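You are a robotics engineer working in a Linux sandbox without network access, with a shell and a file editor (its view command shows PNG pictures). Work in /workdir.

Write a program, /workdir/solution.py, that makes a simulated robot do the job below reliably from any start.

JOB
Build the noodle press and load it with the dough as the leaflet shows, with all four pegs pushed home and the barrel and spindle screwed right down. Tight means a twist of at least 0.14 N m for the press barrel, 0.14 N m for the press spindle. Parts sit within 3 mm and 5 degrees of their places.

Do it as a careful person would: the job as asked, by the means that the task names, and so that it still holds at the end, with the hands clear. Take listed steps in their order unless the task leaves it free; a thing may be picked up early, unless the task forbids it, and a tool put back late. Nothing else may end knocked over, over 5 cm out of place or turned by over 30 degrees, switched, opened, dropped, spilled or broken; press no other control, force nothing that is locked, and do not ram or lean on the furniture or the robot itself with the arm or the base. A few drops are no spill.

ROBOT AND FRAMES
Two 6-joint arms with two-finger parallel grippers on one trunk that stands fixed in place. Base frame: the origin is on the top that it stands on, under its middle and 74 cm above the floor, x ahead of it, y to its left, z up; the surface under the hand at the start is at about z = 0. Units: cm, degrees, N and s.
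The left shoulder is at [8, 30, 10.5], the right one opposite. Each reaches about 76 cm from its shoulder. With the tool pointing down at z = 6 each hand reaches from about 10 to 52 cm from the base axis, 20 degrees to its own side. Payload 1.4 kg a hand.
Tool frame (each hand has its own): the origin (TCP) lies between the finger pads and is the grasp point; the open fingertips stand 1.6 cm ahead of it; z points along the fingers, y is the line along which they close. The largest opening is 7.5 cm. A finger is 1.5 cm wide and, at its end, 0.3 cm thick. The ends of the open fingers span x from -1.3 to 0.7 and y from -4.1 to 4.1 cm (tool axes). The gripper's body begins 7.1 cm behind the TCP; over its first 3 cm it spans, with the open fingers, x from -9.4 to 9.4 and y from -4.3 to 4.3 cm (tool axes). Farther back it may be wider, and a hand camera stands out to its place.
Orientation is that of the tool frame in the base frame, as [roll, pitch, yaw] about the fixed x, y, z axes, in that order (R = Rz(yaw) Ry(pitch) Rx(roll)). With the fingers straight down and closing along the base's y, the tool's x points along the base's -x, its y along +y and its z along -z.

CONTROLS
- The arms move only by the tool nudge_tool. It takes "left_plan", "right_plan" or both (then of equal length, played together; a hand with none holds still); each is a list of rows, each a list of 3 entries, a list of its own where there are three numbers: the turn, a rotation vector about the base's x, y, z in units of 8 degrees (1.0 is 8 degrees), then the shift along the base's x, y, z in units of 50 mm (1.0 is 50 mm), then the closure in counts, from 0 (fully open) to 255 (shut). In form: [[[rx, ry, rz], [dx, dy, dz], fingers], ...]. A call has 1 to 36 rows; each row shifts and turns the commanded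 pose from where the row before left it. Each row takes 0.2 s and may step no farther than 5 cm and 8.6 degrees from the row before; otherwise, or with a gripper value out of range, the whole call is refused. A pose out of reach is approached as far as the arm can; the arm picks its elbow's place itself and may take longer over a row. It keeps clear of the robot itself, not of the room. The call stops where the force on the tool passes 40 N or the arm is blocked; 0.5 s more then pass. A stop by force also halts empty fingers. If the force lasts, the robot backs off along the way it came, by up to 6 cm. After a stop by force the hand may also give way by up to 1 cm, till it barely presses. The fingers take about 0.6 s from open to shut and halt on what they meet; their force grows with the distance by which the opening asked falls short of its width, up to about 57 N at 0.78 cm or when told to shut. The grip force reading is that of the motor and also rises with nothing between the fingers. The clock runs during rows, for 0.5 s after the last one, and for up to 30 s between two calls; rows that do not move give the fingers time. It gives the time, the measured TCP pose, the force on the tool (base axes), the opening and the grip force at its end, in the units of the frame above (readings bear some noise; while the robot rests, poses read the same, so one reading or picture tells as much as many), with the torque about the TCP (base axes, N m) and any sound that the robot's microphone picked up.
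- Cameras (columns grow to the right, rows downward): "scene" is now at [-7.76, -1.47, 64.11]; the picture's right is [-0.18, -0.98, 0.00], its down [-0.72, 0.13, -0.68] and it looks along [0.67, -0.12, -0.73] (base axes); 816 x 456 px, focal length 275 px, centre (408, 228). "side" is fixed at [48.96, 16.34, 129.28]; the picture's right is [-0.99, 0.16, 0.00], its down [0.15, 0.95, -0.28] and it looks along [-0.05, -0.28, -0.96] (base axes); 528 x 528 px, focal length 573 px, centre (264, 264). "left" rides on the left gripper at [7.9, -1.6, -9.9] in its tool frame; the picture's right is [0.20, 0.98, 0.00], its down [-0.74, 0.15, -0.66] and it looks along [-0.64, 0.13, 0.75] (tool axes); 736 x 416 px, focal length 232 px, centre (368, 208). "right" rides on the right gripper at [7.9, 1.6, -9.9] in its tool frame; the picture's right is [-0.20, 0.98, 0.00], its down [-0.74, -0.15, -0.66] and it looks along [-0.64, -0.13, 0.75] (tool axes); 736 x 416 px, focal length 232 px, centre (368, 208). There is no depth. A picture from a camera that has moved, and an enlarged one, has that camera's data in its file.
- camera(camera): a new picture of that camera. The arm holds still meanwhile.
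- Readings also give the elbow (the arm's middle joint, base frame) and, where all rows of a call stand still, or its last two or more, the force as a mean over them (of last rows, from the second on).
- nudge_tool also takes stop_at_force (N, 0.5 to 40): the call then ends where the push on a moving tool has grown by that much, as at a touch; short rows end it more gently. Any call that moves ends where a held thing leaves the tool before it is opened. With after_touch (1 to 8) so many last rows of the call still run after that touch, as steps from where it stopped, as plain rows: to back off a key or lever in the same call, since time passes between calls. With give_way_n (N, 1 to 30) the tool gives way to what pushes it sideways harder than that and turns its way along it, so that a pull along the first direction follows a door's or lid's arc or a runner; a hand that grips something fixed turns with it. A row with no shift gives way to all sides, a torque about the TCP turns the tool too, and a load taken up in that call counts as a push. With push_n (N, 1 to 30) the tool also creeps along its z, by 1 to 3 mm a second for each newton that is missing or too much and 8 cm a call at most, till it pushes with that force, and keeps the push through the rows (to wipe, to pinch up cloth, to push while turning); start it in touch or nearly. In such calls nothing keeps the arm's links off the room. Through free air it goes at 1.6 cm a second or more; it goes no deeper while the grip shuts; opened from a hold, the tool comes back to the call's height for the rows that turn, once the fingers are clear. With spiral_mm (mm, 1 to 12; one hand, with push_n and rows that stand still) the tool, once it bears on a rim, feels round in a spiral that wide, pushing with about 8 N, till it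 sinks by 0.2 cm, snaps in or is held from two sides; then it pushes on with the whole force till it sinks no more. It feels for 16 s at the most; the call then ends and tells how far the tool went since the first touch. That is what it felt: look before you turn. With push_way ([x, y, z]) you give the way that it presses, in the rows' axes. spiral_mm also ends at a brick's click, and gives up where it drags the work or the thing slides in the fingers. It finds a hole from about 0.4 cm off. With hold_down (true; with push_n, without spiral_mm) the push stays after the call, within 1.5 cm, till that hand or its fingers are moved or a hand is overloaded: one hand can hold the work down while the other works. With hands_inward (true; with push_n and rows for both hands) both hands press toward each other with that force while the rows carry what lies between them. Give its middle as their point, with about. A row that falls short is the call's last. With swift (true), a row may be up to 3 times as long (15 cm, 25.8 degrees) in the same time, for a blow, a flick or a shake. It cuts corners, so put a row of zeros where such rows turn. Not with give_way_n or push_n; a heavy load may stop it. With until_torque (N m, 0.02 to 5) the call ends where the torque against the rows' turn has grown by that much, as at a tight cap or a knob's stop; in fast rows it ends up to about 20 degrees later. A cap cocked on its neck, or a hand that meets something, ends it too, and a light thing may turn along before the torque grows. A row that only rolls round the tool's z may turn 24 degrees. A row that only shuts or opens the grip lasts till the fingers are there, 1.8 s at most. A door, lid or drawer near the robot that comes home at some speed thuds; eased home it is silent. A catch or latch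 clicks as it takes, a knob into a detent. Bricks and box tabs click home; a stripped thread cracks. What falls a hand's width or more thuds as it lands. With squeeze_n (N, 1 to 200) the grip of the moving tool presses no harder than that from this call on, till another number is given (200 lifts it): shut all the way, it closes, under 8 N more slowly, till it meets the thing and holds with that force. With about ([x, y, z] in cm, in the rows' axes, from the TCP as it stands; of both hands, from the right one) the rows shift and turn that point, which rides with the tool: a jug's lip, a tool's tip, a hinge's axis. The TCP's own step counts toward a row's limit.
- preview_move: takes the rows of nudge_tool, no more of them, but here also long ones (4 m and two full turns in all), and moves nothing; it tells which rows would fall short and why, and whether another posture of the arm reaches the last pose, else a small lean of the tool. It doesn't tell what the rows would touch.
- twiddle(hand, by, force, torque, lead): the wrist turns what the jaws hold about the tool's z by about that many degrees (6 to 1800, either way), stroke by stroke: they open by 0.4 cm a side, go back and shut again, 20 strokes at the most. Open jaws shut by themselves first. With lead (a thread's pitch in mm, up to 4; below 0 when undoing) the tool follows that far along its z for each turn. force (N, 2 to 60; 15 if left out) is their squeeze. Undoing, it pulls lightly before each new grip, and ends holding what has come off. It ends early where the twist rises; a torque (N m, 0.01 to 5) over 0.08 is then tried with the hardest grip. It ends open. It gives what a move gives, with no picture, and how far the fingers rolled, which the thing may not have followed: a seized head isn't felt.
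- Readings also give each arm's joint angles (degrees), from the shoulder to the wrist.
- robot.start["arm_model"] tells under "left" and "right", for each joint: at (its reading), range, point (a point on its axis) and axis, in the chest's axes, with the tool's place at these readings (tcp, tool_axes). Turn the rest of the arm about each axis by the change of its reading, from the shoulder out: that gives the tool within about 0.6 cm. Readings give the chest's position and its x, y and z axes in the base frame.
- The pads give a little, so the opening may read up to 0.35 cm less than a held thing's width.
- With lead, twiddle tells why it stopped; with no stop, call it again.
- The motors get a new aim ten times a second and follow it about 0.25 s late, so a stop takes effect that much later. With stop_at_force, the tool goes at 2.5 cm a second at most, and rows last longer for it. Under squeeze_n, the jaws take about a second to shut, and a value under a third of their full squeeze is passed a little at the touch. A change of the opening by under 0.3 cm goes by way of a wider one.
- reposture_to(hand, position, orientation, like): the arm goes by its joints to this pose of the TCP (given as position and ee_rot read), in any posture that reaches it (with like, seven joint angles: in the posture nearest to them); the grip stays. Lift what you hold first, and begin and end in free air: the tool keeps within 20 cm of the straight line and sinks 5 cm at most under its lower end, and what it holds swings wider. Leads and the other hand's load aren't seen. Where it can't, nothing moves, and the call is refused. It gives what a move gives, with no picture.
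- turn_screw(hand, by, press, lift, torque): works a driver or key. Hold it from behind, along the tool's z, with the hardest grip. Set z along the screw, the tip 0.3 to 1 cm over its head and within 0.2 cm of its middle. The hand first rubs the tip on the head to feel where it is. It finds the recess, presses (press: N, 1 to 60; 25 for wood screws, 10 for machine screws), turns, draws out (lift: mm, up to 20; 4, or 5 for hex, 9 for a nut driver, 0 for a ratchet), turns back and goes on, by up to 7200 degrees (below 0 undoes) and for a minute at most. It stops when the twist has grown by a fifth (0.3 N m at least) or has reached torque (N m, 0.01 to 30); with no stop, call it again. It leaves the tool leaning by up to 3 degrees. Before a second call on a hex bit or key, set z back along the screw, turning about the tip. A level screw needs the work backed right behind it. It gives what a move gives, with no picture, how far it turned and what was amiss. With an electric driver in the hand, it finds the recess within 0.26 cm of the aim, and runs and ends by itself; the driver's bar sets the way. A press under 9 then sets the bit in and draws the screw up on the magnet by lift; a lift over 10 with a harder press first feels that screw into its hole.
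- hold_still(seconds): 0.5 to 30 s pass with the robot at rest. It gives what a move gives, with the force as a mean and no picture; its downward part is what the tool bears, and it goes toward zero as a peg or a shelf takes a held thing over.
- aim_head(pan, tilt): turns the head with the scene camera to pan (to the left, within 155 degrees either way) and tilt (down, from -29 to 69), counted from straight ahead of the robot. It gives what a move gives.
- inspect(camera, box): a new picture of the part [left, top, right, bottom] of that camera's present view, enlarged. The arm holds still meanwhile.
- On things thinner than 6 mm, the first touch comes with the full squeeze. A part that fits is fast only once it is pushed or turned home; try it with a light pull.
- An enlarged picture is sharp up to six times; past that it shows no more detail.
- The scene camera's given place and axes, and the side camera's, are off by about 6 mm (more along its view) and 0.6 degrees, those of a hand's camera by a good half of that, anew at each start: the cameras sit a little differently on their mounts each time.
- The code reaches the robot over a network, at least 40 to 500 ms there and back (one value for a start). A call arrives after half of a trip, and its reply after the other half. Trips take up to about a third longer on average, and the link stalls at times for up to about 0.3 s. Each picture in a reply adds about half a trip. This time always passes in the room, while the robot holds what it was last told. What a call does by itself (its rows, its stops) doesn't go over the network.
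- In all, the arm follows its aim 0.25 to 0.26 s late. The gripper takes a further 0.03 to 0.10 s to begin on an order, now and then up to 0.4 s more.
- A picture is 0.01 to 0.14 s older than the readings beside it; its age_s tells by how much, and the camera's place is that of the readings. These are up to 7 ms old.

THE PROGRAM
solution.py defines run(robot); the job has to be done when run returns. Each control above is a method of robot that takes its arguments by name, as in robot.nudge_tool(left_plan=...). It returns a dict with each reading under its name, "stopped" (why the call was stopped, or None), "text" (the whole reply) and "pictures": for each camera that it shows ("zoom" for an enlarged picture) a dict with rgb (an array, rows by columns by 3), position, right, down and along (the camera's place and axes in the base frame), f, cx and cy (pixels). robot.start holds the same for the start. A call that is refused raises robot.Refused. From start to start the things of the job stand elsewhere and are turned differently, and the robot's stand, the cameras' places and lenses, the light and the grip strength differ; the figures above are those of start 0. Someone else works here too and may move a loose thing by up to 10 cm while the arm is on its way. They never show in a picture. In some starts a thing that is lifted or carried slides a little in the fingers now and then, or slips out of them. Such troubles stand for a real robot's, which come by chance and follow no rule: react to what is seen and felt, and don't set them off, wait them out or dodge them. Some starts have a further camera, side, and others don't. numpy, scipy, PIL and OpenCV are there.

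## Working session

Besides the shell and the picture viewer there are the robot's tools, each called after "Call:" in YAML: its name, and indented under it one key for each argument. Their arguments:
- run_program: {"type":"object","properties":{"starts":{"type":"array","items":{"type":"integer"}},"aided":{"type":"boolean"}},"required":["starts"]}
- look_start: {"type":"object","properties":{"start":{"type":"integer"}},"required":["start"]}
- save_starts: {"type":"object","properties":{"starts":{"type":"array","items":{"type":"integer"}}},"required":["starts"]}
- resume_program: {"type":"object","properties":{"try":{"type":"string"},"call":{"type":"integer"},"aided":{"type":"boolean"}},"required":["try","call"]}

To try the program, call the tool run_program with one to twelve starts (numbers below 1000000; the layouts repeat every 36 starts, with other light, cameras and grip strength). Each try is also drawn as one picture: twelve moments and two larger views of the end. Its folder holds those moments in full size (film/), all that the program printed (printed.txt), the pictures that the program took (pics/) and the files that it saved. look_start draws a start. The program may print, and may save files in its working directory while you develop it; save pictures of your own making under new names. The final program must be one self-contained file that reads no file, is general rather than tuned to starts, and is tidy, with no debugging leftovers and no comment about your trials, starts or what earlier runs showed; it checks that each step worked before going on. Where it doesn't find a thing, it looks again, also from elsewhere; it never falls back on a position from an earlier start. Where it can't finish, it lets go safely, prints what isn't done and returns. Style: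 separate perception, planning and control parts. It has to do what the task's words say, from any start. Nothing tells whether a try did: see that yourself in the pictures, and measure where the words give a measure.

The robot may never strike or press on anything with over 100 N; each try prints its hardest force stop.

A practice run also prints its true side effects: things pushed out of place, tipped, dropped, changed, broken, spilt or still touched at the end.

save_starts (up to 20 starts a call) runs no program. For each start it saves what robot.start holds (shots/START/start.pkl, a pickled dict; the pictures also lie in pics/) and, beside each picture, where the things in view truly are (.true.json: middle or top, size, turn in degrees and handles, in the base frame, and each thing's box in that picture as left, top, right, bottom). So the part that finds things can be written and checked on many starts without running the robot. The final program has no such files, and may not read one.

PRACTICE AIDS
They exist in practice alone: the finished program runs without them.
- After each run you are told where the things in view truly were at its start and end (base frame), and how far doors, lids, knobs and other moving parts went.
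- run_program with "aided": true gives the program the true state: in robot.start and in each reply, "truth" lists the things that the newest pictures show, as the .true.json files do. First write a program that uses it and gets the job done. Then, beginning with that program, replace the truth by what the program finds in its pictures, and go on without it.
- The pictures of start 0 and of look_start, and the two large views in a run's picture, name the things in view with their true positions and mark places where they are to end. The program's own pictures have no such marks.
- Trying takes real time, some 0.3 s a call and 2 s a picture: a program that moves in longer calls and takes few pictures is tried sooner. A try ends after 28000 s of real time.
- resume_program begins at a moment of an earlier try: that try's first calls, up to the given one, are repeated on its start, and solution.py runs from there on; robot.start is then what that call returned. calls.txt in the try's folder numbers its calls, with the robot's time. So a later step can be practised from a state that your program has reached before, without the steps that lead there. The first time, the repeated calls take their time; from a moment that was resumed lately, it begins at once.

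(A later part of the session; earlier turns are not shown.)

```bash
cd /workdir; cat src/52_holds.py src/54_planner.py
```

```text
# ======================================================================
# Planning: how to hold a part, and where to put it
# ======================================================================

# A hold: the tool's pose on the part, the part's pose, and where the empty hand comes from or leaves to.
Hold = namedtuple('Hold', 'cost grip tool part back')
FINGER_GAP = 0.9
BACK_OFF = 4.5
HOVER = 2.2         # the base is carried so high
STANDOFF = 1.2      # a part waits so far from the press before it goes in


def opening_for(width, gap=FINGER_GAP):
    return np.minimum(width + 2 * gap, OPEN)


def best_holds(room, grips, poses, way, shunned, gap=FINGER_GAP, extra=0.0):
    """For each grip the best hold on a part at one of poses, from which it can be shifted along way.

    Holds near the shunned poses of the tool, at which something has gone wrong, cost more."""
    tools = poses @ np.array([grip.pose for grip in grips])[:, None]
    poses = np.broadcast_to(poses, tools.shape)
    widths = np.array([grip.width for grip in grips])[:, None] + np.zeros(tools.shape[:2])

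    def add(cost, moved_tools, opening, share):
        alive = np.isfinite(cost)
        cost = cost.copy()
        if alive.any():
            cost[alive] += share * room.cost(moved_tools[alive], opening[alive])
        return cost

    cost = add(np.zeros(widths.shape) + extra, tools, opening_for(widths, gap), 1.0)
    for T in shunned:
        cost += 2.5 * ((np.linalg.norm(tools[..., :3, 3] - T[:3, 3], axis=-1) < 7)
                       & (np.sum(tools[..., :3, :3] * T[:3, :3], (-1, -2)) > 1 + 2 * np.cos(14 * RAD)))
    for offset in way:
        cost = add(cost, shift(offset) @ tools, widths, 0.7 / len(way))
    backward = -tools[..., :3, 2]
    options = []
    level_way = unit(backward * [1, 1, 0] + 0.1 * UP)
    for direction, lean, price in ((backward, 0, 0.0), (UP + 0 * backward, 0, 0.1), (level_way, 10, 0.2)):
        option = np.where(np.sum(direction * backward, -1) < 0.55, np.inf, cost + price)
        back, half_way = (shift(share * BACK_OFF * direction) @ tools @ rot_y(-share * lean) for share in (1, 0.5))
        for stop in (back, half_way):
            option = add(option, stop, opening_for(widths, gap), 0.25)
        options.append((option, back))
    costs, backs = (np.array(values) for values in zip(*options))
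    holds = []
    for g, grip in enumerate(grips):
        option, p = np.unravel_index(costs[:, g].argmin(), costs[:, g].shape)
        holds.append(Hold(costs[option, g, p], grip, tools[g, p], poses[g, p], backs[option, g, p]))
    return holds


def lift_for(kind, T=None, bodies=()):
    """How far a part is raised when it is taken at T; one that sits in the press has to come clear of it."""
    least = {POST: 3.5, BASE: HOVER}.get(kind, 2.5)
    if T is None or kind is BASE or T[2, 3] < BASE_TOP:
        return least
    heights = np.arange(least, 20)
    return heights[np.argmax(Obstacles(bodies).gap(apply(shift(np.outer(heights, UP)) @ T, kind.skin)) > 0.1)]


ASKEW = np.array(list(itertools.product((0, -15, 15, -28, 28), (0, -10, 10))))      # degrees of turn and of lean


def askew_poses(grip):
    """Poses beside a peg's own from which the shutting fingers turn it into this grip."""
    pad, across = apply(grip.pose, (0.1, 0, 0.9)), np.cross(grip.pose[:3, 1], UP)
    rise = np.abs(np.sin(ASKEW[:, 1] * RAD)) * (grip.width / 2 + 1.2)
    return shift(np.outer(rise, UP)) @ turned_about(pad, UP, ASKEW[:, 0]) @ turned_about(pad, across, ASKEW[:, 1])


def holds_on_table(model, bodies, floor, kind, T, grips, shunned=(), askew=False):
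    """The holds for picking a part up at T, or for putting it down there."""
    room = Room(model, bodies, [(kind.shape, T)], floor)
    poses = np.array([askew_poses(grip) for grip in grips]) if askew else kind.turns
    extra = np.abs(ASKEW) @ (0.03, 0.12) if askew else 0.0
    lift = lift_for(kind, T, bodies)
    way = np.outer(np.linspace(0, lift, int(lift / 4) + 2)[1:], UP)
    return best_holds(room, grips, T @ poses, way, shunned, extra=extra)


def holds_at_seat(model, bodies, press, seat, grips, shunned=()):
    """The holds for bringing a part to its seat."""
    T = press @ shift(seat.offset(seat.drop)) @ seat.pose
    distances = np.linspace(seat.drop, seat.travel + STANDOFF, int((seat.travel - seat.drop) / 4) + 2)[1:]
    way = [press[:3, :3] @ (seat.offset(distance) - seat.offset(seat.drop)) for distance in distances]
    room = Room(model, bodies, [(seat.kind.shape, T)])
    return best_holds(room, grips, T @ seat.kind.turns, way, shunned, 0.5)


# A move: an arm takes a part by a hold; put is where it sets it down for a new grip, if it has to.
Move = namedtuple('Move', 'cost arm part take put')
# A turning: each stroke begins with the grip at this heading on the press and turns clockwise by span.
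Turning = namedtuple('Turning', 'cost arm grip heading span')


def total(hold):
    return hold.cost + hold.grip.cost


def gap_to_base(poses, points):
    """About the least level gap between points and a base, for many poses or many sets of points."""
    local = np.abs(apply(inverse(poses), points))
    return np.maximum(local[..., 0] - 11.5, local[..., 1] - 5.5).min(-1)


def feasible(holds, count):
    return sorted((hold for hold in holds if np.isfinite(hold.cost)), key=total)[:count]


def least_cost(holds_by_arm):
    return min((total(hold) for holds in holds_by_arm.values() for hold in holds), default=np.inf)


class Planner:
    """Chooses the press's site, and the arm and the grip for each part."""
    PARK = np.r_[-30, FOLDED]
    REGRIP = 3.5      # what it costs to put a part down and take it anew

    def __init__(self, world, arms):
        self.world, self.arms = world, arms
        self.site = None
        self.reserved = None      # poses of the base that no part may be set down near
        self.shunned = []         # poses of a tool at which something has gone wrong in this step

    def bodies(self, arm, without=()):
        """What is in an arm's way while the other one is parked."""
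        other, = (one for one in self.arms if one is not arm)
        return self.world.bodies(without) + [(arm_shape(other.model, self.PARK), ORIGIN)]

    def on_table(self, arm, part, T, grips, askew=False):
        floor = min(apply(T, part.kind.shape.vertices())[:, 2].min(), self.world.floor_at(T[:3, 3]) + 0.15)
        return holds_on_table(arm.model, self.bodies(arm, [part]), floor, part.kind, T, grips, self.shunned, askew)

    def all_takes(self, arm, part):
        """The holds on a part that is to be set down elsewhere, the handiest first."""
        kind = part.kind
        grips = kind.grips + kind.spare + ([] if part.upright() else kind.rescue_grips(part.T))
        return feasible(self.on_table(arm, part, part.T, grips, kind is PEG and part.upright()), 30)

    def takes(self, part):
        """For each arm the handiest holds in which a part can be set down upright."""
        return {arm: [take for take in self.all_takes(arm, part) if spare_height(take.grip.pose, 0) > -0.1][:6]
                for arm in self.arms}

    def at_seat(self, arm, seat, grips):
        return holds_at_seat(arm.model, self.bodies(arm), self.world.one(BASE).T, seat, grips, self.shunned)

    def choose_site(self):
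        """A place for the base between the trays, at which the arms can do every step."""
        base, trays = self.world.one(BASE), self.world.trays()
        sites = np.array([shift(x, y, 0) @ rot_z(90 + 0.7 * azimuth((x - 6, y)) + turn)
                          for x in np.arange(29, 42, 1.5) for y in np.arange(-16, 24, 1.0)
                          for turn in (-30, -20, -10, 0, 10, 20, 30)])
        skins = apply(sites, BASE.skin)
        x, y = sites[:, 0, 3], sites[:, 1, 3]
        turn = np.arctan2(sites[:, 1, 0], sites[:, 0, 0]) / RAD - 90 - 0.7 * np.arctan2(y, x - 6) / RAD
        gap = Obstacles([(tray.shape, tray.T) for tray in trays]).gap(skins)
        cost = ((x - 34) / 3.5) ** 2 + (y / 9) ** 2 + (turn / 12) ** 2 + 0.5 * (3 - gap) ** 2
        cost[(gap < 0.8) | (self.world.floor_at(skins).max(1) > 0)] = np.inf
        for part in self.world.things:
            if part.kind in KIT and part is not base:
                cost += 1.5 * self.crowds_site(sites, part)
        best = np.inf, None
        for _ in range(14):
            k = cost.argmin()
            if np.isinf(cost[k]) or cost[k] > best[0] - 6:
                break
            work = self.work_at(sites[k])
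            best = min(best, (0.5 * cost[k] + work, sites[k]), key=lambda pair: pair[0])
            cost[(np.hypot(x - x[k], y - y[k]) < 2.5) & (abs(turn - turn[k]) < 5)] = np.inf
        if best[1] is None:
            raise Stuck('there is no place on the table at which the arms can build the press')
        self.site = best[1]

    @staticmethod
    def crowds_site(sites, part):
        """Whether a part is in the way of a press at each of these sites."""
        return gap_to_base(sites, apply(part.T, part.kind.skin)) < (1.5 if part.kind is POST else 3.0)

    def in_the_way(self, way):
        """The parts that the base would come too near on a way, or at its end."""
        found = []
        for part in self.world.things:
            if part.kind in KIT and part.kind is not BASE:
                gaps = gap_to_base(way, apply(part.T, part.kind.skin))
                if gaps.min() < min(1.5, gaps[0] - 0.2) or self.crowds_site(way[-1], part):
                    found.append(part)
        return found

    def way_for_base(self):
        """Level poses that lead the base to the site, past as few parts as may be."""
        base = self.world.one(BASE)
        start = shift(*base.T[:2, 3], 0) @ rot_z(yaw_of(base.T))
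        fixed = Obstacles(self.world.bodies([thing for thing in self.world.things if thing.kind in KIT]))
        turn = wrap(yaw_of(self.site) - yaw_of(start), 180)
        middle = (start[:3, 3] + self.site[:3, 3]) / 2
        best = np.inf, None
        for turn, aside, share in itertools.product((turn, turn - np.copysign(180, turn)), grid((-8, -8), (8, 8), 4),
                                                    (0.5, 0, 1)):
            via = shift(middle + aside) @ rot_z(yaw_of(start) + share * turn)
            goal = shift(self.site[:3, 3]) @ rot_z(yaw_of(start) + turn)
            way = np.r_[start[None], straight(start, via, 2), straight(via, goal, 2)]
            cost = 0.1 * length(aside) + 0.02 * abs(turn) + 0.3 * abs(share - 0.5)
            if abs(turn) < 115 and cost < best[0]:
                gaps = fixed.gap(apply(shift(HOVER * UP) @ way, BASE.skin))
                cost += 30 * (gaps.min() < min(0.7, gaps[0] - 0.2))
                cost += sum(30 if part.kind is POST else 2 for part in self.in_the_way(way))
                best = min(best, (cost, way), key=lambda pair: pair[0])
        self.reserved = best[1]
        return best[1]

    def move_along(self, way):
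        """The move that brings the base farthest along a way; it is put down on the last of the poses given."""
        base = self.world.one(BASE)
        flat = self.world.floor_at(apply(way, BASE.skin)).max(1) == 0
        best = Move(np.inf, None, base, None, None)
        for arm in self.arms:
            room = Room(arm.model, self.bodies(arm, [base]))
            for take in feasible(self.on_table(arm, base, base.T, BASE.grips), 120):
                tools = way @ inverse(base.T) @ take.tool
                costs = np.maximum(room.reach_cost(tools)[1], room.reach_cost(shift(HOVER * UP) @ tools)[1])
                ends = np.flatnonzero(np.isfinite(np.cumsum(costs)) & flat)
                if len(ends) and ends[-1] > 0:
                    end = ends[-1] + 1
                    cost = total(take) + costs[:end].max() + (end < len(way)) * (4 + 6 * (1 - end / len(way)))
                    if cost < best.cost:
                        cost += room.cost(shift(0.5 * HOVER * UP) @ tools[:end], OPEN).max()
                        best = min(best, Move(cost, arm, base, take, way[:end]), key=lambda move: move.cost)
        if np.isinf(best.cost):
            raise Stuck('no arm can bring the base between the arms')
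        return best

    def work_at(self, site):
        """How awkward all steps together are with the base at a site, even if it turns a little there."""
        world = World()
        world.things = self.world.trays() + [Thing(BASE, site)]
        trial, work = Planner(world, self.arms), 0.0
        for seat in LEAFLET_ORDER:
            for turn in (-5, 2, 0) if seat.kind is BEAM else (0,):
                world.one(BASE).T = site @ rot_z(turn)
                work += min(total(hold) for arm in self.arms for hold in trial.at_seat(arm, seat, seat.kind.grips))
            world.set_seat(seat, seat.pose)
            try:
                work += total(trial.pinch_for(seat)[1]) if seat.kind is PEG else 0
                work += trial.turning_for(seat).cost - 2 if seat.kind in TURNING_GRIPS else 0
            except Stuck:
                return np.inf
            if np.isinf(work):
                break
        return work

    def spots(self, part, rest, away_from_site=1.5):
        """Poses at which a part could rest so with room round it, and how tight it is there."""
        kind = part.kind
        yaws = np.arange(0, (kind.period or 1) if rest is ORIGIN else 360, 20)
        poses = (shift(grid((6, -56), (62, 56), 3.5))[:, None] @ rot_z(yaws) @ rest).reshape(-1, 4, 4)
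        floors = self.world.floor_at(apply(poses, kind.skin))
        poses[:, 2, 3] += floors.max(1)
        skins = apply(poses, kind.skin)
        gap = Obstacles(self.world.bodies([part])).gap(skins)
        from_site = gap_to_base(self.site, skins)
        from_way = np.min([gap_to_base(T, skins) for T in self.reserved], 0)
        free = ((np.ptp(floors, axis=1) == 0) & self.world.over_table(skins, 5).all(1) & (gap > 1.0)
                & (from_site > away_from_site) & (from_way > 2.2))
        return poses[free], (0.4 * (3 - gap) + 2 * np.exp(-from_site / 6))[free]

    def reach_costs(self, arm, kind, poses, holds):
        """For each hold's grip and each pose, a first guess at the cost from the arm's reach alone."""
        turns = kind.turns[::2] if len(kind.turns) > 2 else kind.turns
        room = Room(arm.model, [])
        return np.array([total(hold) + room.reach_cost(poses[:, None] @ turns @ hold.grip.pose)[1].min(1)
                         for hold in holds]).reshape(len(holds), len(poses))

    def regrip(self, part, takes, gives, away_from_site=1.5):
        """The best move that takes a part by one of takes, and sets it down for one of gives."""
        poses, cost = self.spots(part, ORIGIN, away_from_site)
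        cost = cost + 0.01 * np.linalg.norm(poses[:, :3, 3] - part.T[:3, 3], axis=1)
        guess = cost.copy()
        for holds in (takes, gives):
            guess += np.concatenate([self.reach_costs(arm, part.kind, poses, holds[arm]) for arm in holds]
                                    + [np.full((1, len(poses)), np.inf)]).min(0)
        best = Move(np.inf, None, part, None, None)
        for tried in range(70):
            k = guess.argmin()
            if np.isinf(guess[k]) or (tried > 12 and guess[k] > best.cost - 1.0):
                break
            guess += 0.25 * (np.linalg.norm(poses[:, :3, 3] - poses[k, :3, 3], axis=1) < 6)
            guess[k] = np.inf
            put, again = (min(((total(a) + b.cost, arm, a, b) for arm in holds if holds[arm] for a, b in
                               zip(holds[arm], self.on_table(arm, part, poses[k], [h.grip for h in holds[arm]]))),
                              key=lambda option: option[0]) for holds in (takes, gives))
            if put[0] + again[0] + cost[k] < best.cost:
                best = Move(put[0] + again[0] + cost[k], put[1], part, put[2], poses[k])
        return best

    def spot_near(self, point, arm, part, grip, rest, then=()):
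        """A pose near a point at which an arm can set a part down so, and take it again by one of the grips of then."""
        poses, cost = self.spots(part, rest, -20 if part.kind is BASE else 1.5)
        cost = cost + 0.08 * np.linalg.norm(poses[:, :3, 3] - point, axis=1)
        near = np.argsort(cost)[:2000]
        poses, cost, needs = poses[near], cost[near], [grips for grips in ([grip], then) if grips]
        for grips in needs:
            cost += self.reach_costs(arm, part.kind, poses, [Hold(0, one, None, None, None) for one in grips]).min(0)
        return next((poses[k] for k in np.argsort(cost)[:40] if np.isfinite(cost[k])
                     and all(feasible(self.on_table(arm, part, poses[k], grips), 1) for grips in needs)), None)

    def spot_for(self, arm):
        """A pose near by at which an arm can set down the part that it holds, upright if it can."""
        part = arm.held
        for _, rest in part.kind.hanging(arm.grip)[:8]:
            spot = self.spot_near(arm.tool[:3, 3], arm, part, arm.grip, rest)
            if spot is not None:
                return spot
        raise Stuck('there is no place to set the %s down' % part.kind.name)

    def rescue(self, part):
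        """A move that brings a part before an arm, as nearly upright as may be; let go, it tips the rest of the way."""
        options = [Move(total(take) + cost, arm, part, take, rest) for arm in self.arms
                   for take in self.all_takes(arm, part) for cost, rest in part.kind.hanging(take.grip)[:4]]
        for move in sorted(options, key=lambda move: move.cost)[:24]:
            arm, lies = move.arm, part.kind.falls_to(move.put)[0] > max(tilt_of(part.T) - 30, 0)
            then = part.kind.righting_grips(move.put) if lies else []
            if then or not lies:
                spot = self.spot_near(arm.linkage.foot * [1, 0.9, 0] + 28 * X, arm, part, move.take.grip, move.put, then)
                if spot is not None:
                    return move._replace(put=spot)
        return Move(np.inf, None, part, None, None)

    def next_move(self, parts, gives):
        """The first move toward having one of parts in a hand by one of the grips of gives."""
        best = min((Move(total(take) + give.cost, arm, part, take, None) for part in parts for arm in gives
                    for take, give in zip(self.on_table(arm, part, part.T, part.kind.grips), gives[arm])),
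                   key=lambda move: move.cost)
        ends = {arm: feasible(gives[arm], 4) for arm in gives}
        if best.cost > least_cost(ends) + self.REGRIP:
            takes = {part: self.takes(part) for part in parts}
            for part in sorted(parts, key=lambda part: least_cost(takes[part]))[:2]:
                move = self.regrip(part, takes[part], ends)
                best = min(best, move._replace(cost=move.cost + self.REGRIP - 1.5), key=lambda move: move.cost)
        for part in parts:
            if np.isinf(best.cost) and any(ends.values()):
                best = self.rescue(part)
        return best

    def move_to_seat(self, seat):
        """The next move for a seat. A part that lies on the press is in the way and goes first, a doubtful one last."""
        parts = self.world.all(seat.kind)
        if not parts:
            raise Stuck('the %s is not found' % seat.name)
        press = Obstacles([(self.world.press_shape(), self.world.one(BASE).T)])
        gives = {arm: self.at_seat(arm, seat, seat.kind.grips) for arm in self.arms}

        def rank(part):
            on_press = part.bottom() > 1.5 and press.gap(apply(part.T, part.kind.skin)[None])[0] < 0.5
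            return self.world.doubts_about(part), not on_press

        for _, group in itertools.groupby(sorted(parts, key=rank), rank):
            move = self.next_move(list(group), gives)
            if np.isfinite(move.cost):
                return move
        raise Stuck('no arm can take the %s and bring it to its place' % seat.kind.name)

    def view_of(self, seat):
        """The arm and the hold from before which a hand's camera shows a seat."""
        options = [(arm, hold) for arm in self.arms
                   for hold in holds_at_seat(arm.model, self.bodies(arm, [seat]), self.world.one(BASE).T, seat,
                                             seat.kind.grips, self.shunned)]
        arm, hold = min(options, key=lambda option: total(option[1]))
        if np.isinf(hold.cost):
            raise Stuck('no arm gets to the place of the %s' % seat.name)
        return arm, hold

    def pinch_for(self, seat):
        """The arm and the hold for pushing a peg home."""
        T = self.world.one(BASE).T @ seat.pose
        options = [(arm, hold) for arm in self.arms
                   for hold in best_holds(Room(arm.model, self.bodies(arm)), PINCHES, T[None], [], self.shunned)]
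        arm, hold = min(options, key=lambda option: total(option[1]))
        if np.isinf(hold.cost):
            raise Stuck('no arm can push the %s home' % seat.name)
        return arm, hold

    def turning_for(self, seat):
        """The best way to screw a part down, stroke by stroke."""
        kind, step = seat.kind, 5.0
        places = self.world.one(BASE).T @ shift(np.outer((0, seat.drop), UP)) @ seat.pose
        headings = np.arange(0, 360, step)
        options = []
        for arm in self.arms:
            room = Room(arm.model, self.bodies(arm, [seat]), [(kind.shape, places[1])])
            for grip in TURNING_GRIPS[kind]:
                tools = places[:, None] @ rot_z(headings) @ grip.pose
                costs = room.cost(tools.reshape(-1, 4, 4), opening_for(grip.width, 0.6)).reshape(2, -1).max(0)
                for span in (105, 95, 90) if kind is SPINDLE else (70, 60, 45):
                    worst = np.max([np.roll(costs, k) for k in range(int(span / step) + 1)], 0)
                    k = worst.argmin()
                    options.append(Turning(worst[k] + grip.cost + 120 / span, arm, grip, headings[k], span))
        best = min(options, key=lambda option: option.cost)
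        if np.isinf(best.cost):
            raise Stuck('no arm can screw the %s down' % seat.name)
        return best

    def move_off_site(self, part):
        """A move that sets a part down away from the site, handy for its own step."""
        seat = next(seat for seat in LEAFLET_ORDER if seat.kind is part.kind)
        gives = {arm: feasible(holds_at_seat(arm.model, [], self.site, seat, part.kind.grips), 6) for arm in self.arms}
        move = self.regrip(part, self.takes(part), gives, 4.5)
        if np.isinf(move.cost):
            move = self.rescue(part)
        if np.isinf(move.cost):
            raise Stuck('the %s cannot be moved out of the way' % part.kind.name)
        return move

    def lookouts(self, arm):
        """Postures all round the arm's foot, high over the table, from which to search it."""
        places = [(arm.linkage.foot * [1, 1, 0] + radius * rot_z(bearing)[:3, 0] + 16 * UP, bearing)
                  for radius in (21, 30, 40) for bearing in np.arange(-100, 101, 20)]
        tools = [hand_at(place, bearing + turn, 10) for place, bearing in places for turn in (0, -70, 70)]
        return self.roomy(arm, np.array(tools))

    def roomy(self, arm, tools):
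        """The postures for those poses of the tool that are far from all things, the easiest first."""
        room = Room(arm.model, self.bodies(arm))
        q, cost = room.reach_cost(tools)
        q, cost = q[np.isfinite(cost)], (cost + 0.03 * np.arange(len(cost)))[np.isfinite(cost)]
        if not len(q):
            return q
        roomy = np.all(room.leeway(q, OPEN, None) > [2.9, 8], 1)
        return q[roomy][np.argsort(cost[roomy])]

    def viewpoints(self, arm, target, variant):
        """Postures high over the table from which the hand camera sees a point, the roomiest first."""
        foot = arm.linkage.foot
        tilt, swing, roll, aside = ((8, 0, 0, 0), (22, 14, 30, 25), (15, -14, -30, -25), (30, 0, 0, 40))[variant]
        tools = []
        for radius, extra in itertools.product((22, 27, 33), (0, -12, 12, -30, 30)):
            place = foot + radius * rot_z(azimuth(target - foot) + aside + extra)[:3, 0]
            place[2] = 14 + tilt / 5
            tools.append(hand_at(place, azimuth(target - place), tilt) @ rot_x(swing) @ rot_z(roll))
        return self.roomy(arm, np.array(tools))
```

```bash
cd /workdir; cat src/32_finder.py src/28_world.py; cat dev/sv.py; cat /tmp/t1.py; grep FOUND runs/040_start23/log.txt | head -5 | cut -c1-900; ls runs/040_start23/v*
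```

```text
# ======================================================================
# Perception: finding things
# ======================================================================

# Mean and spread of log(red / green), log(green / blue) and log(green), against the grey of the table.
COLOURS = {'red wood': ((0.42, 0.33, -0.75), (0.075, 0.12, 0.65)),
           'pale wood': ((0.27, 0.50, -0.2), (0.055, 0.085, 0.6)),
           'tray wood': ((0.16, 0.29, -0.1), (0.04, 0.06, 0.5)),
           'dark wood': ((0.18, 0.09, -1.0), (0.07, 0.09, 0.4)),
           'brass': ((0.33, 1.25, -0.4), (0.16, 0.36, 0.9)),
           'white': ((0.02, 0.05, 0.5), (0.05, 0.09, 0.35)),
           'shaded white': ((0.02, 0.05, 0.0), (0.1, 0.2, 0.8)),
           'steel': ((0.0, -0.01, -0.3), (0.04, 0.05, 0.8))}
TABLE = np.array([(-6, -74), (68, 68)])


def grid(low, high, step):
    xs, ys = (np.arange(a, b + step / 2, step) for a, b in zip(low, high))
    return np.stack(np.meshgrid(xs, ys, [0.0]), -1).reshape(-1, 3)


class Colours:
    """How well each pixel of a view matches each material, from 0 to 1."""

    def __init__(self, view):
        self.view = view
        self.logs = np.log(cv2.GaussianBlur(view.rgb, (0, 0), 0.8).astype(np.float32) + 4)
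        table = grid((5, -55), (66, 55), 1.0)
        table = table[view.inside(view.project(table)) & (view.local(table)[:, 2] > 3)]
        table = table[~view.covered(table)]
        values = sample(self.logs, view.project(table)[None])[0] if len(table) > 200 else self.logs[::8, ::8]
        values = values.reshape(-1, 3)
        for tolerance in (0.3, 0.1):
            self.grey = np.median(values, 0) if tolerance < 0.2 else np.zeros(3)
            tint = np.ptp(values - self.grey, axis=1)
            values = values[tint <= max(tolerance, np.percentile(tint, 5))]
        self.grey = np.median(values, 0)

    def match(self, colour, points):
        """The match at the pixels of points, given as an array of shape (rows, columns, 3)."""
        pixels = self.view.project(points)
        cells = np.clip(np.round(pixels), 0, self.view.size - 1).astype(int)
        red, green, blue = np.moveaxis(self.logs[cells[..., 1], cells[..., 0]] - self.grey, -1, 0)
        mean, width = COLOURS[colour]
        off = sum(((value - m) / w) ** 2 for value, m, w in zip((red - green, green - blue, green), mean, width))
        return np.where(self.view.inside(pixels, 0), 1 / (1 + (off / 5) ** 3), 0.0)


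def resting_spread(world, thing, move, turn):
    """How far a thing's pose may be off: it lies flat, unless it lies across a tray's rim."""
    corners = apply(thing.T, thing.shape.vertices())
    floors = world.floor_at(corners[corners[:, 2] < corners[:, 2].min() + 1.2])
    leans = thing.kind in KIT and (np.ptp(floors) > 0 or 4 < tilt_of(thing.T) < 170)
    tilt, rise = (5.0, 0.35) if leans else (0.15, 0.04)
    if thing.kind.period == 0 and abs(thing.T[2, 2]) > 0.9:
        turn = 0.01
    return spread((tilt, tilt, turn), (move, move, rise))


def edge_on_spread(T, move):
    """How far a post may be off; as it is gripped edge-on, a picture then tells little of its distance and turn."""
    axes = np.kron(np.eye(2), T[:3, :3])
    return axes @ spread((0.15, 0.15, 0.3), (move, 0.04, 0.04)) @ axes.T


class Finder:
    """Finds things in a view by their colours and edges."""

    def __init__(self, view, world):
        self.view, self.world, self.colours = view, world, Colours(view)

    def guesses(self, kind, rest, area):
        """The few poses in an area at which a thing that rests so looks most likely."""
        view, size = self.view, np.ptp(apply(rest, kind.shape.vertices()), axis=0)
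        step = float(np.clip(size[:2].min() / 8, 0.4, 0.7)) if kind in KIT else 1.0
        spots = grid(*area, step)
        spots = spots[self.world.over_table(spots, 1.5)]
        spots[:, 2] = self.world.floor_at(spots) * (kind in KIT)
        if kind.bulk < 12:
            spots = np.concatenate([spots] + [apply(T, grid((-11.5, -half), (11.5, half), step))
                                              for T, half in self.world.ledges()])
        middles = spots + UP * size[2] / 2
        around = grid((-1, -1), (1, 1), 1) * size[:2].min() * 0.3
        likely = (self.colours.match(kind.colour, middles[:, None] + around).mean(1) > 0.15)
        spots = spots[likely & (view.local(middles)[:, 2] > 4)]
        spots = spots[~view.covered(spots + UP * size[2] / 2)]
        if kind.period == 0 and abs(rest[2, 2]) > 0.9:
            sight_lines = spots - view.eye
            poses = shift(spots) @ rot_z(np.arctan2(sight_lines[:, 1], sight_lines[:, 0]) / RAD) @ rest
        else:
            pace = min(15.0, 1.5 * step / (size[:2].max() / 2) / RAD)
            yaws = np.arange(0, kind.period if rest is ORIGIN else 360, pace) if kind in KIT else np.arange(-130, -50, pace)
            poses = (shift(spots)[:, None] @ rot_z(yaws) @ rest).reshape(-1, 4, 4)
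        colour = np.concatenate([self.colours.match(kind.colour, apply(some, kind.core)).mean(1)
                                 for some in np.array_split(poses, len(poses) // 5000 + 1)])
        chosen = np.argsort(-colour)[:12000]
        chosen = chosen[colour[chosen] > 0.3]
        poses, score = poses[chosen], np.sqrt(colour[chosen])
        eyes = (inverse(poses) @ np.r_[view.eye, 1])[:, :3]
        _, groups = np.unique(np.round(unit(eyes) * 4) @ [1, 10, 100], return_inverse=True)
        for group in np.unique(groups):
            members = np.flatnonzero(groups == group)
            points, tangents, weights = kind.shape.visible_edges(eyes[members].mean(0), 90)
            pixels = view.project(apply(poses[members], points))
            ahead = view.project(apply(poses[members], points + 0.1 * tangents))
            edges = view.edge_map(0.75 * step * view.pixels_per_cm(poses[members[0], :3, 3]))
            score[members] *= edges.at(pixels, ahead - pixels) @ weights / weights.sum()
        picks = []
        if kind is POST and rest is ORIGIN:
            picks = [tray.T @ slot for tray in self.world.all(FRAME_TRAY) for slot in RACK]
        while len(picks) < 2 + 2 * KIT.get(kind, 1) and len(score) and score.max() > 0.04:
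            picks.append(poses[score.argmax()])
            near = np.linalg.norm(poses[:, :3, 3] - picks[-1][:3, 3], axis=1) < 3 * step
            score[near & (np.sum(poses[:, :3, :3] * picks[-1][:3, :3], (1, 2)) > 2)] = 0
        return picks

    def rate(self, thing, others):
        """Lays a thing on the view's edges, and tells how well the view bears it out, from 0 to 1."""
        sight = Sight(self.view, thing.shape, thing, [(other.shape, other) for other in others])
        doubt = resting_spread(self.world, thing, 0.5, min(25, 150 / thing.kind.bulk))
        quality = locate([sight], thing, [doubt, doubt], (0.35, 0.15))
        if thing.kind is SPINDLE:
            quality = find_bar([sight], thing)
        if not thing.upright():
            self.world.set_on_floor(thing, self.view.eye - thing.centre)
        return quality * self.looks_like(thing, sight)

    def looks_like(self, thing, sight):
        """Near 1 if enough of the thing is in sight and has its colour."""
        core = apply(thing.T, thing.kind.core)
        seen = self.view.inside(self.view.project(core)) & ~sight.hidden(core)
        if seen.mean() < 0.3:
            return 0.0
        colour = self.colours.match(thing.kind.colour, core[seen]).mean()
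        return float(min(1.0, 0.15 + 1.2 * colour) * min(1.0, 0.55 + 0.6 * seen.mean()))

    def shows(self, points, without=None):
        """Which points the view shows, for all that is known to stand in the way."""
        others = [(thing.shape, thing) for thing in self.world.things if thing is not without]
        hidden = Sight(self.view, None, None, others).hidden(points)
        return self.view.inside(self.view.project(points)) & (self.view.local(points)[:, 2] > 3) & ~hidden

    def review(self):
        """Forgets the parts that the view should show and doesn't, and follows those that have shifted."""
        for thing in list(self.world.things):
            if self.shows(apply(thing.T, thing.kind.core), thing).mean() > (0.6 if thing.kind in KIT else 0.2):
                seen = copy.copy(thing)
                if self.rate(seen, [other for other in self.world.things if other is not thing]) < 0.42:
                    if thing.kind in KIT:
                        self.world.things.remove(thing)
                elif length(seen.centre - thing.centre) > 0.5:
                    thing.T = seen.T

    def find_trays(self):
        """Finds both trays, and from them how high and how level the camera truly is."""
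        trays = [Thing(kind, T) for kind, ys in ((FRAME_TRAY, (5, 66)), (FITTINGS_TRAY, (-60, -5)))
                 for T in self.guesses(kind, ORIGIN, np.c_[(24, 50), ys])[:1]]
        for tray in trays:
            tray.cov = resting_spread(self.world, tray, 3, 8)
        self.view.camera.cov = spread(0.7, 0.7)
        qualities = fit([Sight(self.view, tray.shape, tray) for tray in trays], (1.2, 0.8, 0.5, 0.3, 0.15))
        self.view.camera.cov = None
        self.world.things += [Thing(tray.kind, tray.T) for tray, quality in zip(trays, qualities) if quality > 0.4]

    def find(self, wanted, area=TABLE):
        """Adds to the world what it finds of the wanted kinds, up to so many of each."""
        wanted, added = dict(wanted), []
        for lying, good in ((False, 0.54), (True, 0.6)):
            found = []
            for kind in (kind for kind, count in wanted.items() if count > 0):
                for rest in kind.rests[1:] if lying else kind.rests[:1]:
                    found += [self.world.new_thing(kind, T) for T in self.guesses(kind, rest, area)]
            rated = [(self.rate(thing, self.world.things), thing) for thing in found]
            for score, thing in sorted(rated, key=lambda pair: -pair[0] - 0.004 * pair[1].kind.bulk):
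                if score > good - 0.1 and wanted[thing.kind] > 0 and not self.clashes(thing):
                    if self.rate(thing, self.world.things) > good and not self.clashes(thing):
                        self.world.things.append(thing)
                        added.append(thing)
                        wanted[thing.kind] -= not self.world.doubts_about(thing)
        return added

    def clashes(self, thing):
        """Whether a thing would be off the table, inside another, or only another's picture."""
        core, eye = apply(thing.T, thing.kind.core), self.view.eye
        for shape, T in self.world.bodies():
            if np.mean(Obstacles([(shape, T)]).gap(core[:, None]) < -0.1) > (0.3 if shape is LEAFLET else 0.15):
                return True
        behind = eye + 2 * (core - eye)
        for other in self.world.things:
            if other.kind.colour == thing.kind.colour or (thing.kind is DIE and other.kind in (BED, BEAM, BASE)):
                back = inverse(other.T)
                if other.shape.hides(apply(back, eye), apply(back, behind)).mean() > 0.6:
                    return True
        return False


class Estimate:
    """A pose with the covariance of its error; without one it counts as known."""

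    def __init__(self, T, cov=None):
        self.T = T.copy()
        self.cov = cov


class Thing(Estimate):
    """A thing on the table. The base's shape grows as parts are added to it."""

    def __init__(self, kind, T):
        super().__init__(T)
        self.kind, self.shape = kind, kind.shape

    @property
    def centre(self):
        return apply(self.T, self.kind.shape.middle())

    def bottom(self):
        return apply(self.T, self.shape.vertices())[:, 2].min()

    def upright(self):
        return tilt_of(self.T) < 20


def make_feet():
    shape = Shape()
    for y in (-30, 30):
        shape.block((2.3, y - 10.1, 0), (9.7, y + 10.1, 0.3))
        shape.lathe([(3.9, 0, 0), (3.9, 5, 0), (5.2, 7, 0), (5.2, 14, 0)], shift(6, y, 0))
    return shape


ARM_FEET = make_feet()
WALL = Shape().block((70, -150, -5), (90, 150, 100))
CAMERA_POLE = Shape().lathe([(6.2, 0, 0), (6.2, 10, 0), (4.0, 14, 0)])
CAMERA_POLE.lathe([(3.3, 0, 0), (3.3, 65, 0)], shift(0.5, 0, 10) @ rot_y(-11))
FIXTURES = ARM_FEET.joined(WALL, ORIGIN).joined(CAMERA_POLE, ORIGIN)
# The table's corners, and the room that the leaning leaflet takes, in the frame of the fittings tray.
TABLE_TOP = np.array([(-92.5, -42), (27.5, 36)])
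LEAFLET = Shape().solid([(x, y, z) for x in (-24, 24) for y, z in ((18.3, 0), (31, 30), (45, 0), (45, 30))])


def racked(post, tray):
    """A post's pose, set right into the tray's block if it stands there."""
    for place in (tray @ RACK[:, None] @ POST.turns).reshape(-1, 4, 4):
        if np.all(np.less(distance_between(post, place), (2, 20))):
            return place
    return post


class World:
    """What is known to be on the table; a part in a hand isn't among it."""

    def __init__(self):
        self.things = []
        self.seated = {}      # for each seat that is taken, its part's pose in the base's frame
        self.doubts = []      # small things that weren't there when a hand came for them

    def all(self, *kinds):
        return [thing for thing in self.things if thing.kind in kinds]

    def one(self, kind):
        return next(iter(self.all(kind)), None)

    def is_press(self, thing):
        return thing.kind is BASE and bool(self.seated)

    def set_seat(self, seat, T):
        """Makes a part one with the base, at this pose in its frame; None takes it off again."""
        self.seated[seat] = T
        self.seated = {seat: T for seat, T in self.seated.items() if T is not None}
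        self.one(BASE).shape = self.press_shape()

    def press_shape(self, without=()):
        shape = BASE.shape
        for seat, T in self.seated.items():
            if seat not in without:
                shape = shape.joined(seat.kind.shape, T)
        return shape

    def new_thing(self, kind, T):
        thing = Thing(kind, T)
        if kind is BASE:
            thing.shape = self.press_shape()
        return thing

    def distrust(self, thing):
        self.things.remove(thing)
        if thing.kind.bulk < 12:
            self.doubts.append(thing)

    def doubts_about(self, thing):
        """How often a hand has come in vain for such a thing at this place."""
        return sum(other.kind is thing.kind and length(other.centre - thing.centre) < 1.5 for other in self.doubts)

    def missing(self):
        """How many parts of each kind are neither surely on the table nor in the press."""
        known = [thing.kind for thing in self.things if not self.doubts_about(thing)] + [seat.kind for seat in self.seated]
        return {kind: count - known.count(kind) for kind, count in KIT.items() if count > known.count(kind)}

    def trays(self):
        return self.all(FRAME_TRAY, FITTINGS_TRAY)

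    def rack_posts(self):
        for tray, post in itertools.product(self.all(FRAME_TRAY), self.all(POST)):
            post.T = racked(post.T, tray.T)

    def ledges(self):
        """The boards of the press that a part may fall on: the pose of each top face, and half its width."""
        boards = [(BASE_TOP, 5.5)] + [{BED: (BED_TOP, 2.8), BEAM: (BEAM_TOP, 2.1)}[seat.kind]
                                      for seat in self.seated if seat.kind in (BED, BEAM)]
        return [(base.T @ shift(0, 0, z), half) for base in filter(self.is_press, self.things) for z, half in boards]

    def over_table(self, points, margin):
        """Which points lie over the table top, at least so far from its edges."""
        over = np.ones(np.shape(points)[:-1], bool)
        for tray in self.all(FITTINGS_TRAY):
            local = apply(inverse(tray.T), points)[..., :2]
            over &= np.all((local > TABLE_TOP[0] + margin) & (local < TABLE_TOP[1] - margin), -1)
        return over

    def floor_at(self, points, inset=0.0):
        """The height of the surface under points; the trays count as smaller by inset."""
        floor = np.zeros(np.shape(points)[:-1])
        for tray in self.trays():
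            local = np.abs(apply(inverse(tray.T), points)) + inset
            floor = np.where((local[..., 0] < 12.8) & (local[..., 1] < 16.8), TRAY_FLOOR, floor)
        return floor

    def set_on_floor(self, thing, way):
        """Slides a thing that is near the floor along a way till it just touches."""
        corners = apply(thing.T, thing.shape.vertices())
        height = np.min(corners[:, 2] - self.floor_at(corners, 0.8))
        if height < 1.5:
            thing.T = shift(-height * way / way[2]) @ thing.T

    def bodies(self, without=()):
        """Shape and pose of all that stands in an arm's way, without some things or the parts in some seats."""
        bodies = [(self.press_shape(without) if thing.kind is BASE else thing.shape, thing.T)
                  for thing in self.things if thing not in without]
        return bodies + [(LEAFLET, tray.T) for tray in self.all(FITTINGS_TRAY)] + [(FIXTURES, ORIGIN)]
exec(open('/workdir/dev/off.py').read())
import json
def pic(path):
    d=json.load(open(path+'.json')); d['rgb']=cv2.imread(path+'.png')[...,::-1].copy(); return d
def survey_of(run,n=None):
    "wide picture and its tiles"
    D='/workdir/runs/%s/pics/'%run
    ks=sorted(int(os.path.basename(f).split('_')[0]) for f in glob.glob(D+'*_scene.png'))
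    k=ks[1] if n is None else ks[n] if n<0 else min(ks,key=lambda x:abs(x-n))
    wide=pic(D+'%03d_scene'%k); tiles=[]
    for j in range(k+1,k+14):
        if not os.path.exists(D+'%03d_zoom.png'%j): break
        tiles.append(pic(D+'%03d_zoom'%j))
    return wide,tiles
def parked():
    job=Job(Rob(_R()))
    for a in job.arms: a.q=a.aim=Planner.PARK.copy()
    return job
def first_view(job,run):
    wide,tiles=survey_of(run); job.eyes.scene=Estimate(camera_pose(wide))
    return View(stitch(wide,tiles,8/3),job.eyes.scene,job.eyes.arm_covers())
exec(open('/workdir/dev/sv.py').read())
def show(job,sp):
    gs=SPINDLE.rescue_grips(sp.T)
    for a in job.arms:
        print(a.side,[('w%.1f'%h.grip.width,'%.0f'%(180-tilt_of(h.grip.pose)),'%.1f'%h.cost,'%.1f'%spare_height(h.grip.pose,0)) for h in job.planner.on_table(a,sp,sp.T,gs) if np.isfinite(h.cost)],len(gs),sum(g.width>4 for g in gs))
ims=[]
for run in ('038_start9','038_start17'):
    job=offline('runs/'+run,'t12'); W=job.world; W.things.remove(W.one(SPINDLE))
    for a in job.arms: a.q=a.aim=Planner.PARK.copy()
    wide,tiles=survey_of(run,-1); v=View(stitch(wide,tiles,8/3),job.eyes.scene,job.eyes.arm_covers())
    Finder(v,W).find(W.missing()); sp=W.one(SPINDLE); print(sp.centre,sp.T[:3,0]); show(job,sp)
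    m=job.planner.move_to_seat(LEAFLET_ORDER[-1])
    s=Sight(v,sp.shape,sp); s.trace(); c=v.project(sp.centre).astype(int); im=cv2.resize(v.rgb[c[1]-60:c[1]+60,c[0]-70:c[0]+70],None,fx=4,fy=4,interpolation=cv2.INTER_CUBIC)
    for p in (s.pixels-c+[70,60]+.5)*4: cv2.circle(im,(int(p[0]),int(p[1])),1,(0,255,0),-1)
    ims.append(im)
cv2.imwrite('/workdir/pics/a.jpg',np.concatenate(ims,1)[...,::-1])
#14 t14   FOUND 13 cpu 7.8
#36 t67   FOUND [] cpu 0.2
#38 t69   FOUND [] cpu 0.2
#41 t78   FOUND [] cpu 0.3
#44 t86   FOUND [] cpu 3.1
runs/040_start23/v0612.jpg
runs/040_start23/v0624.jpg
runs/040_start23/v0644.jpg
runs/040_start23/v0651.jpg
runs/040_start23/v0658.jpg
runs/040_start23/v0665.jpg
runs/040_start23/v0672.jpg
```

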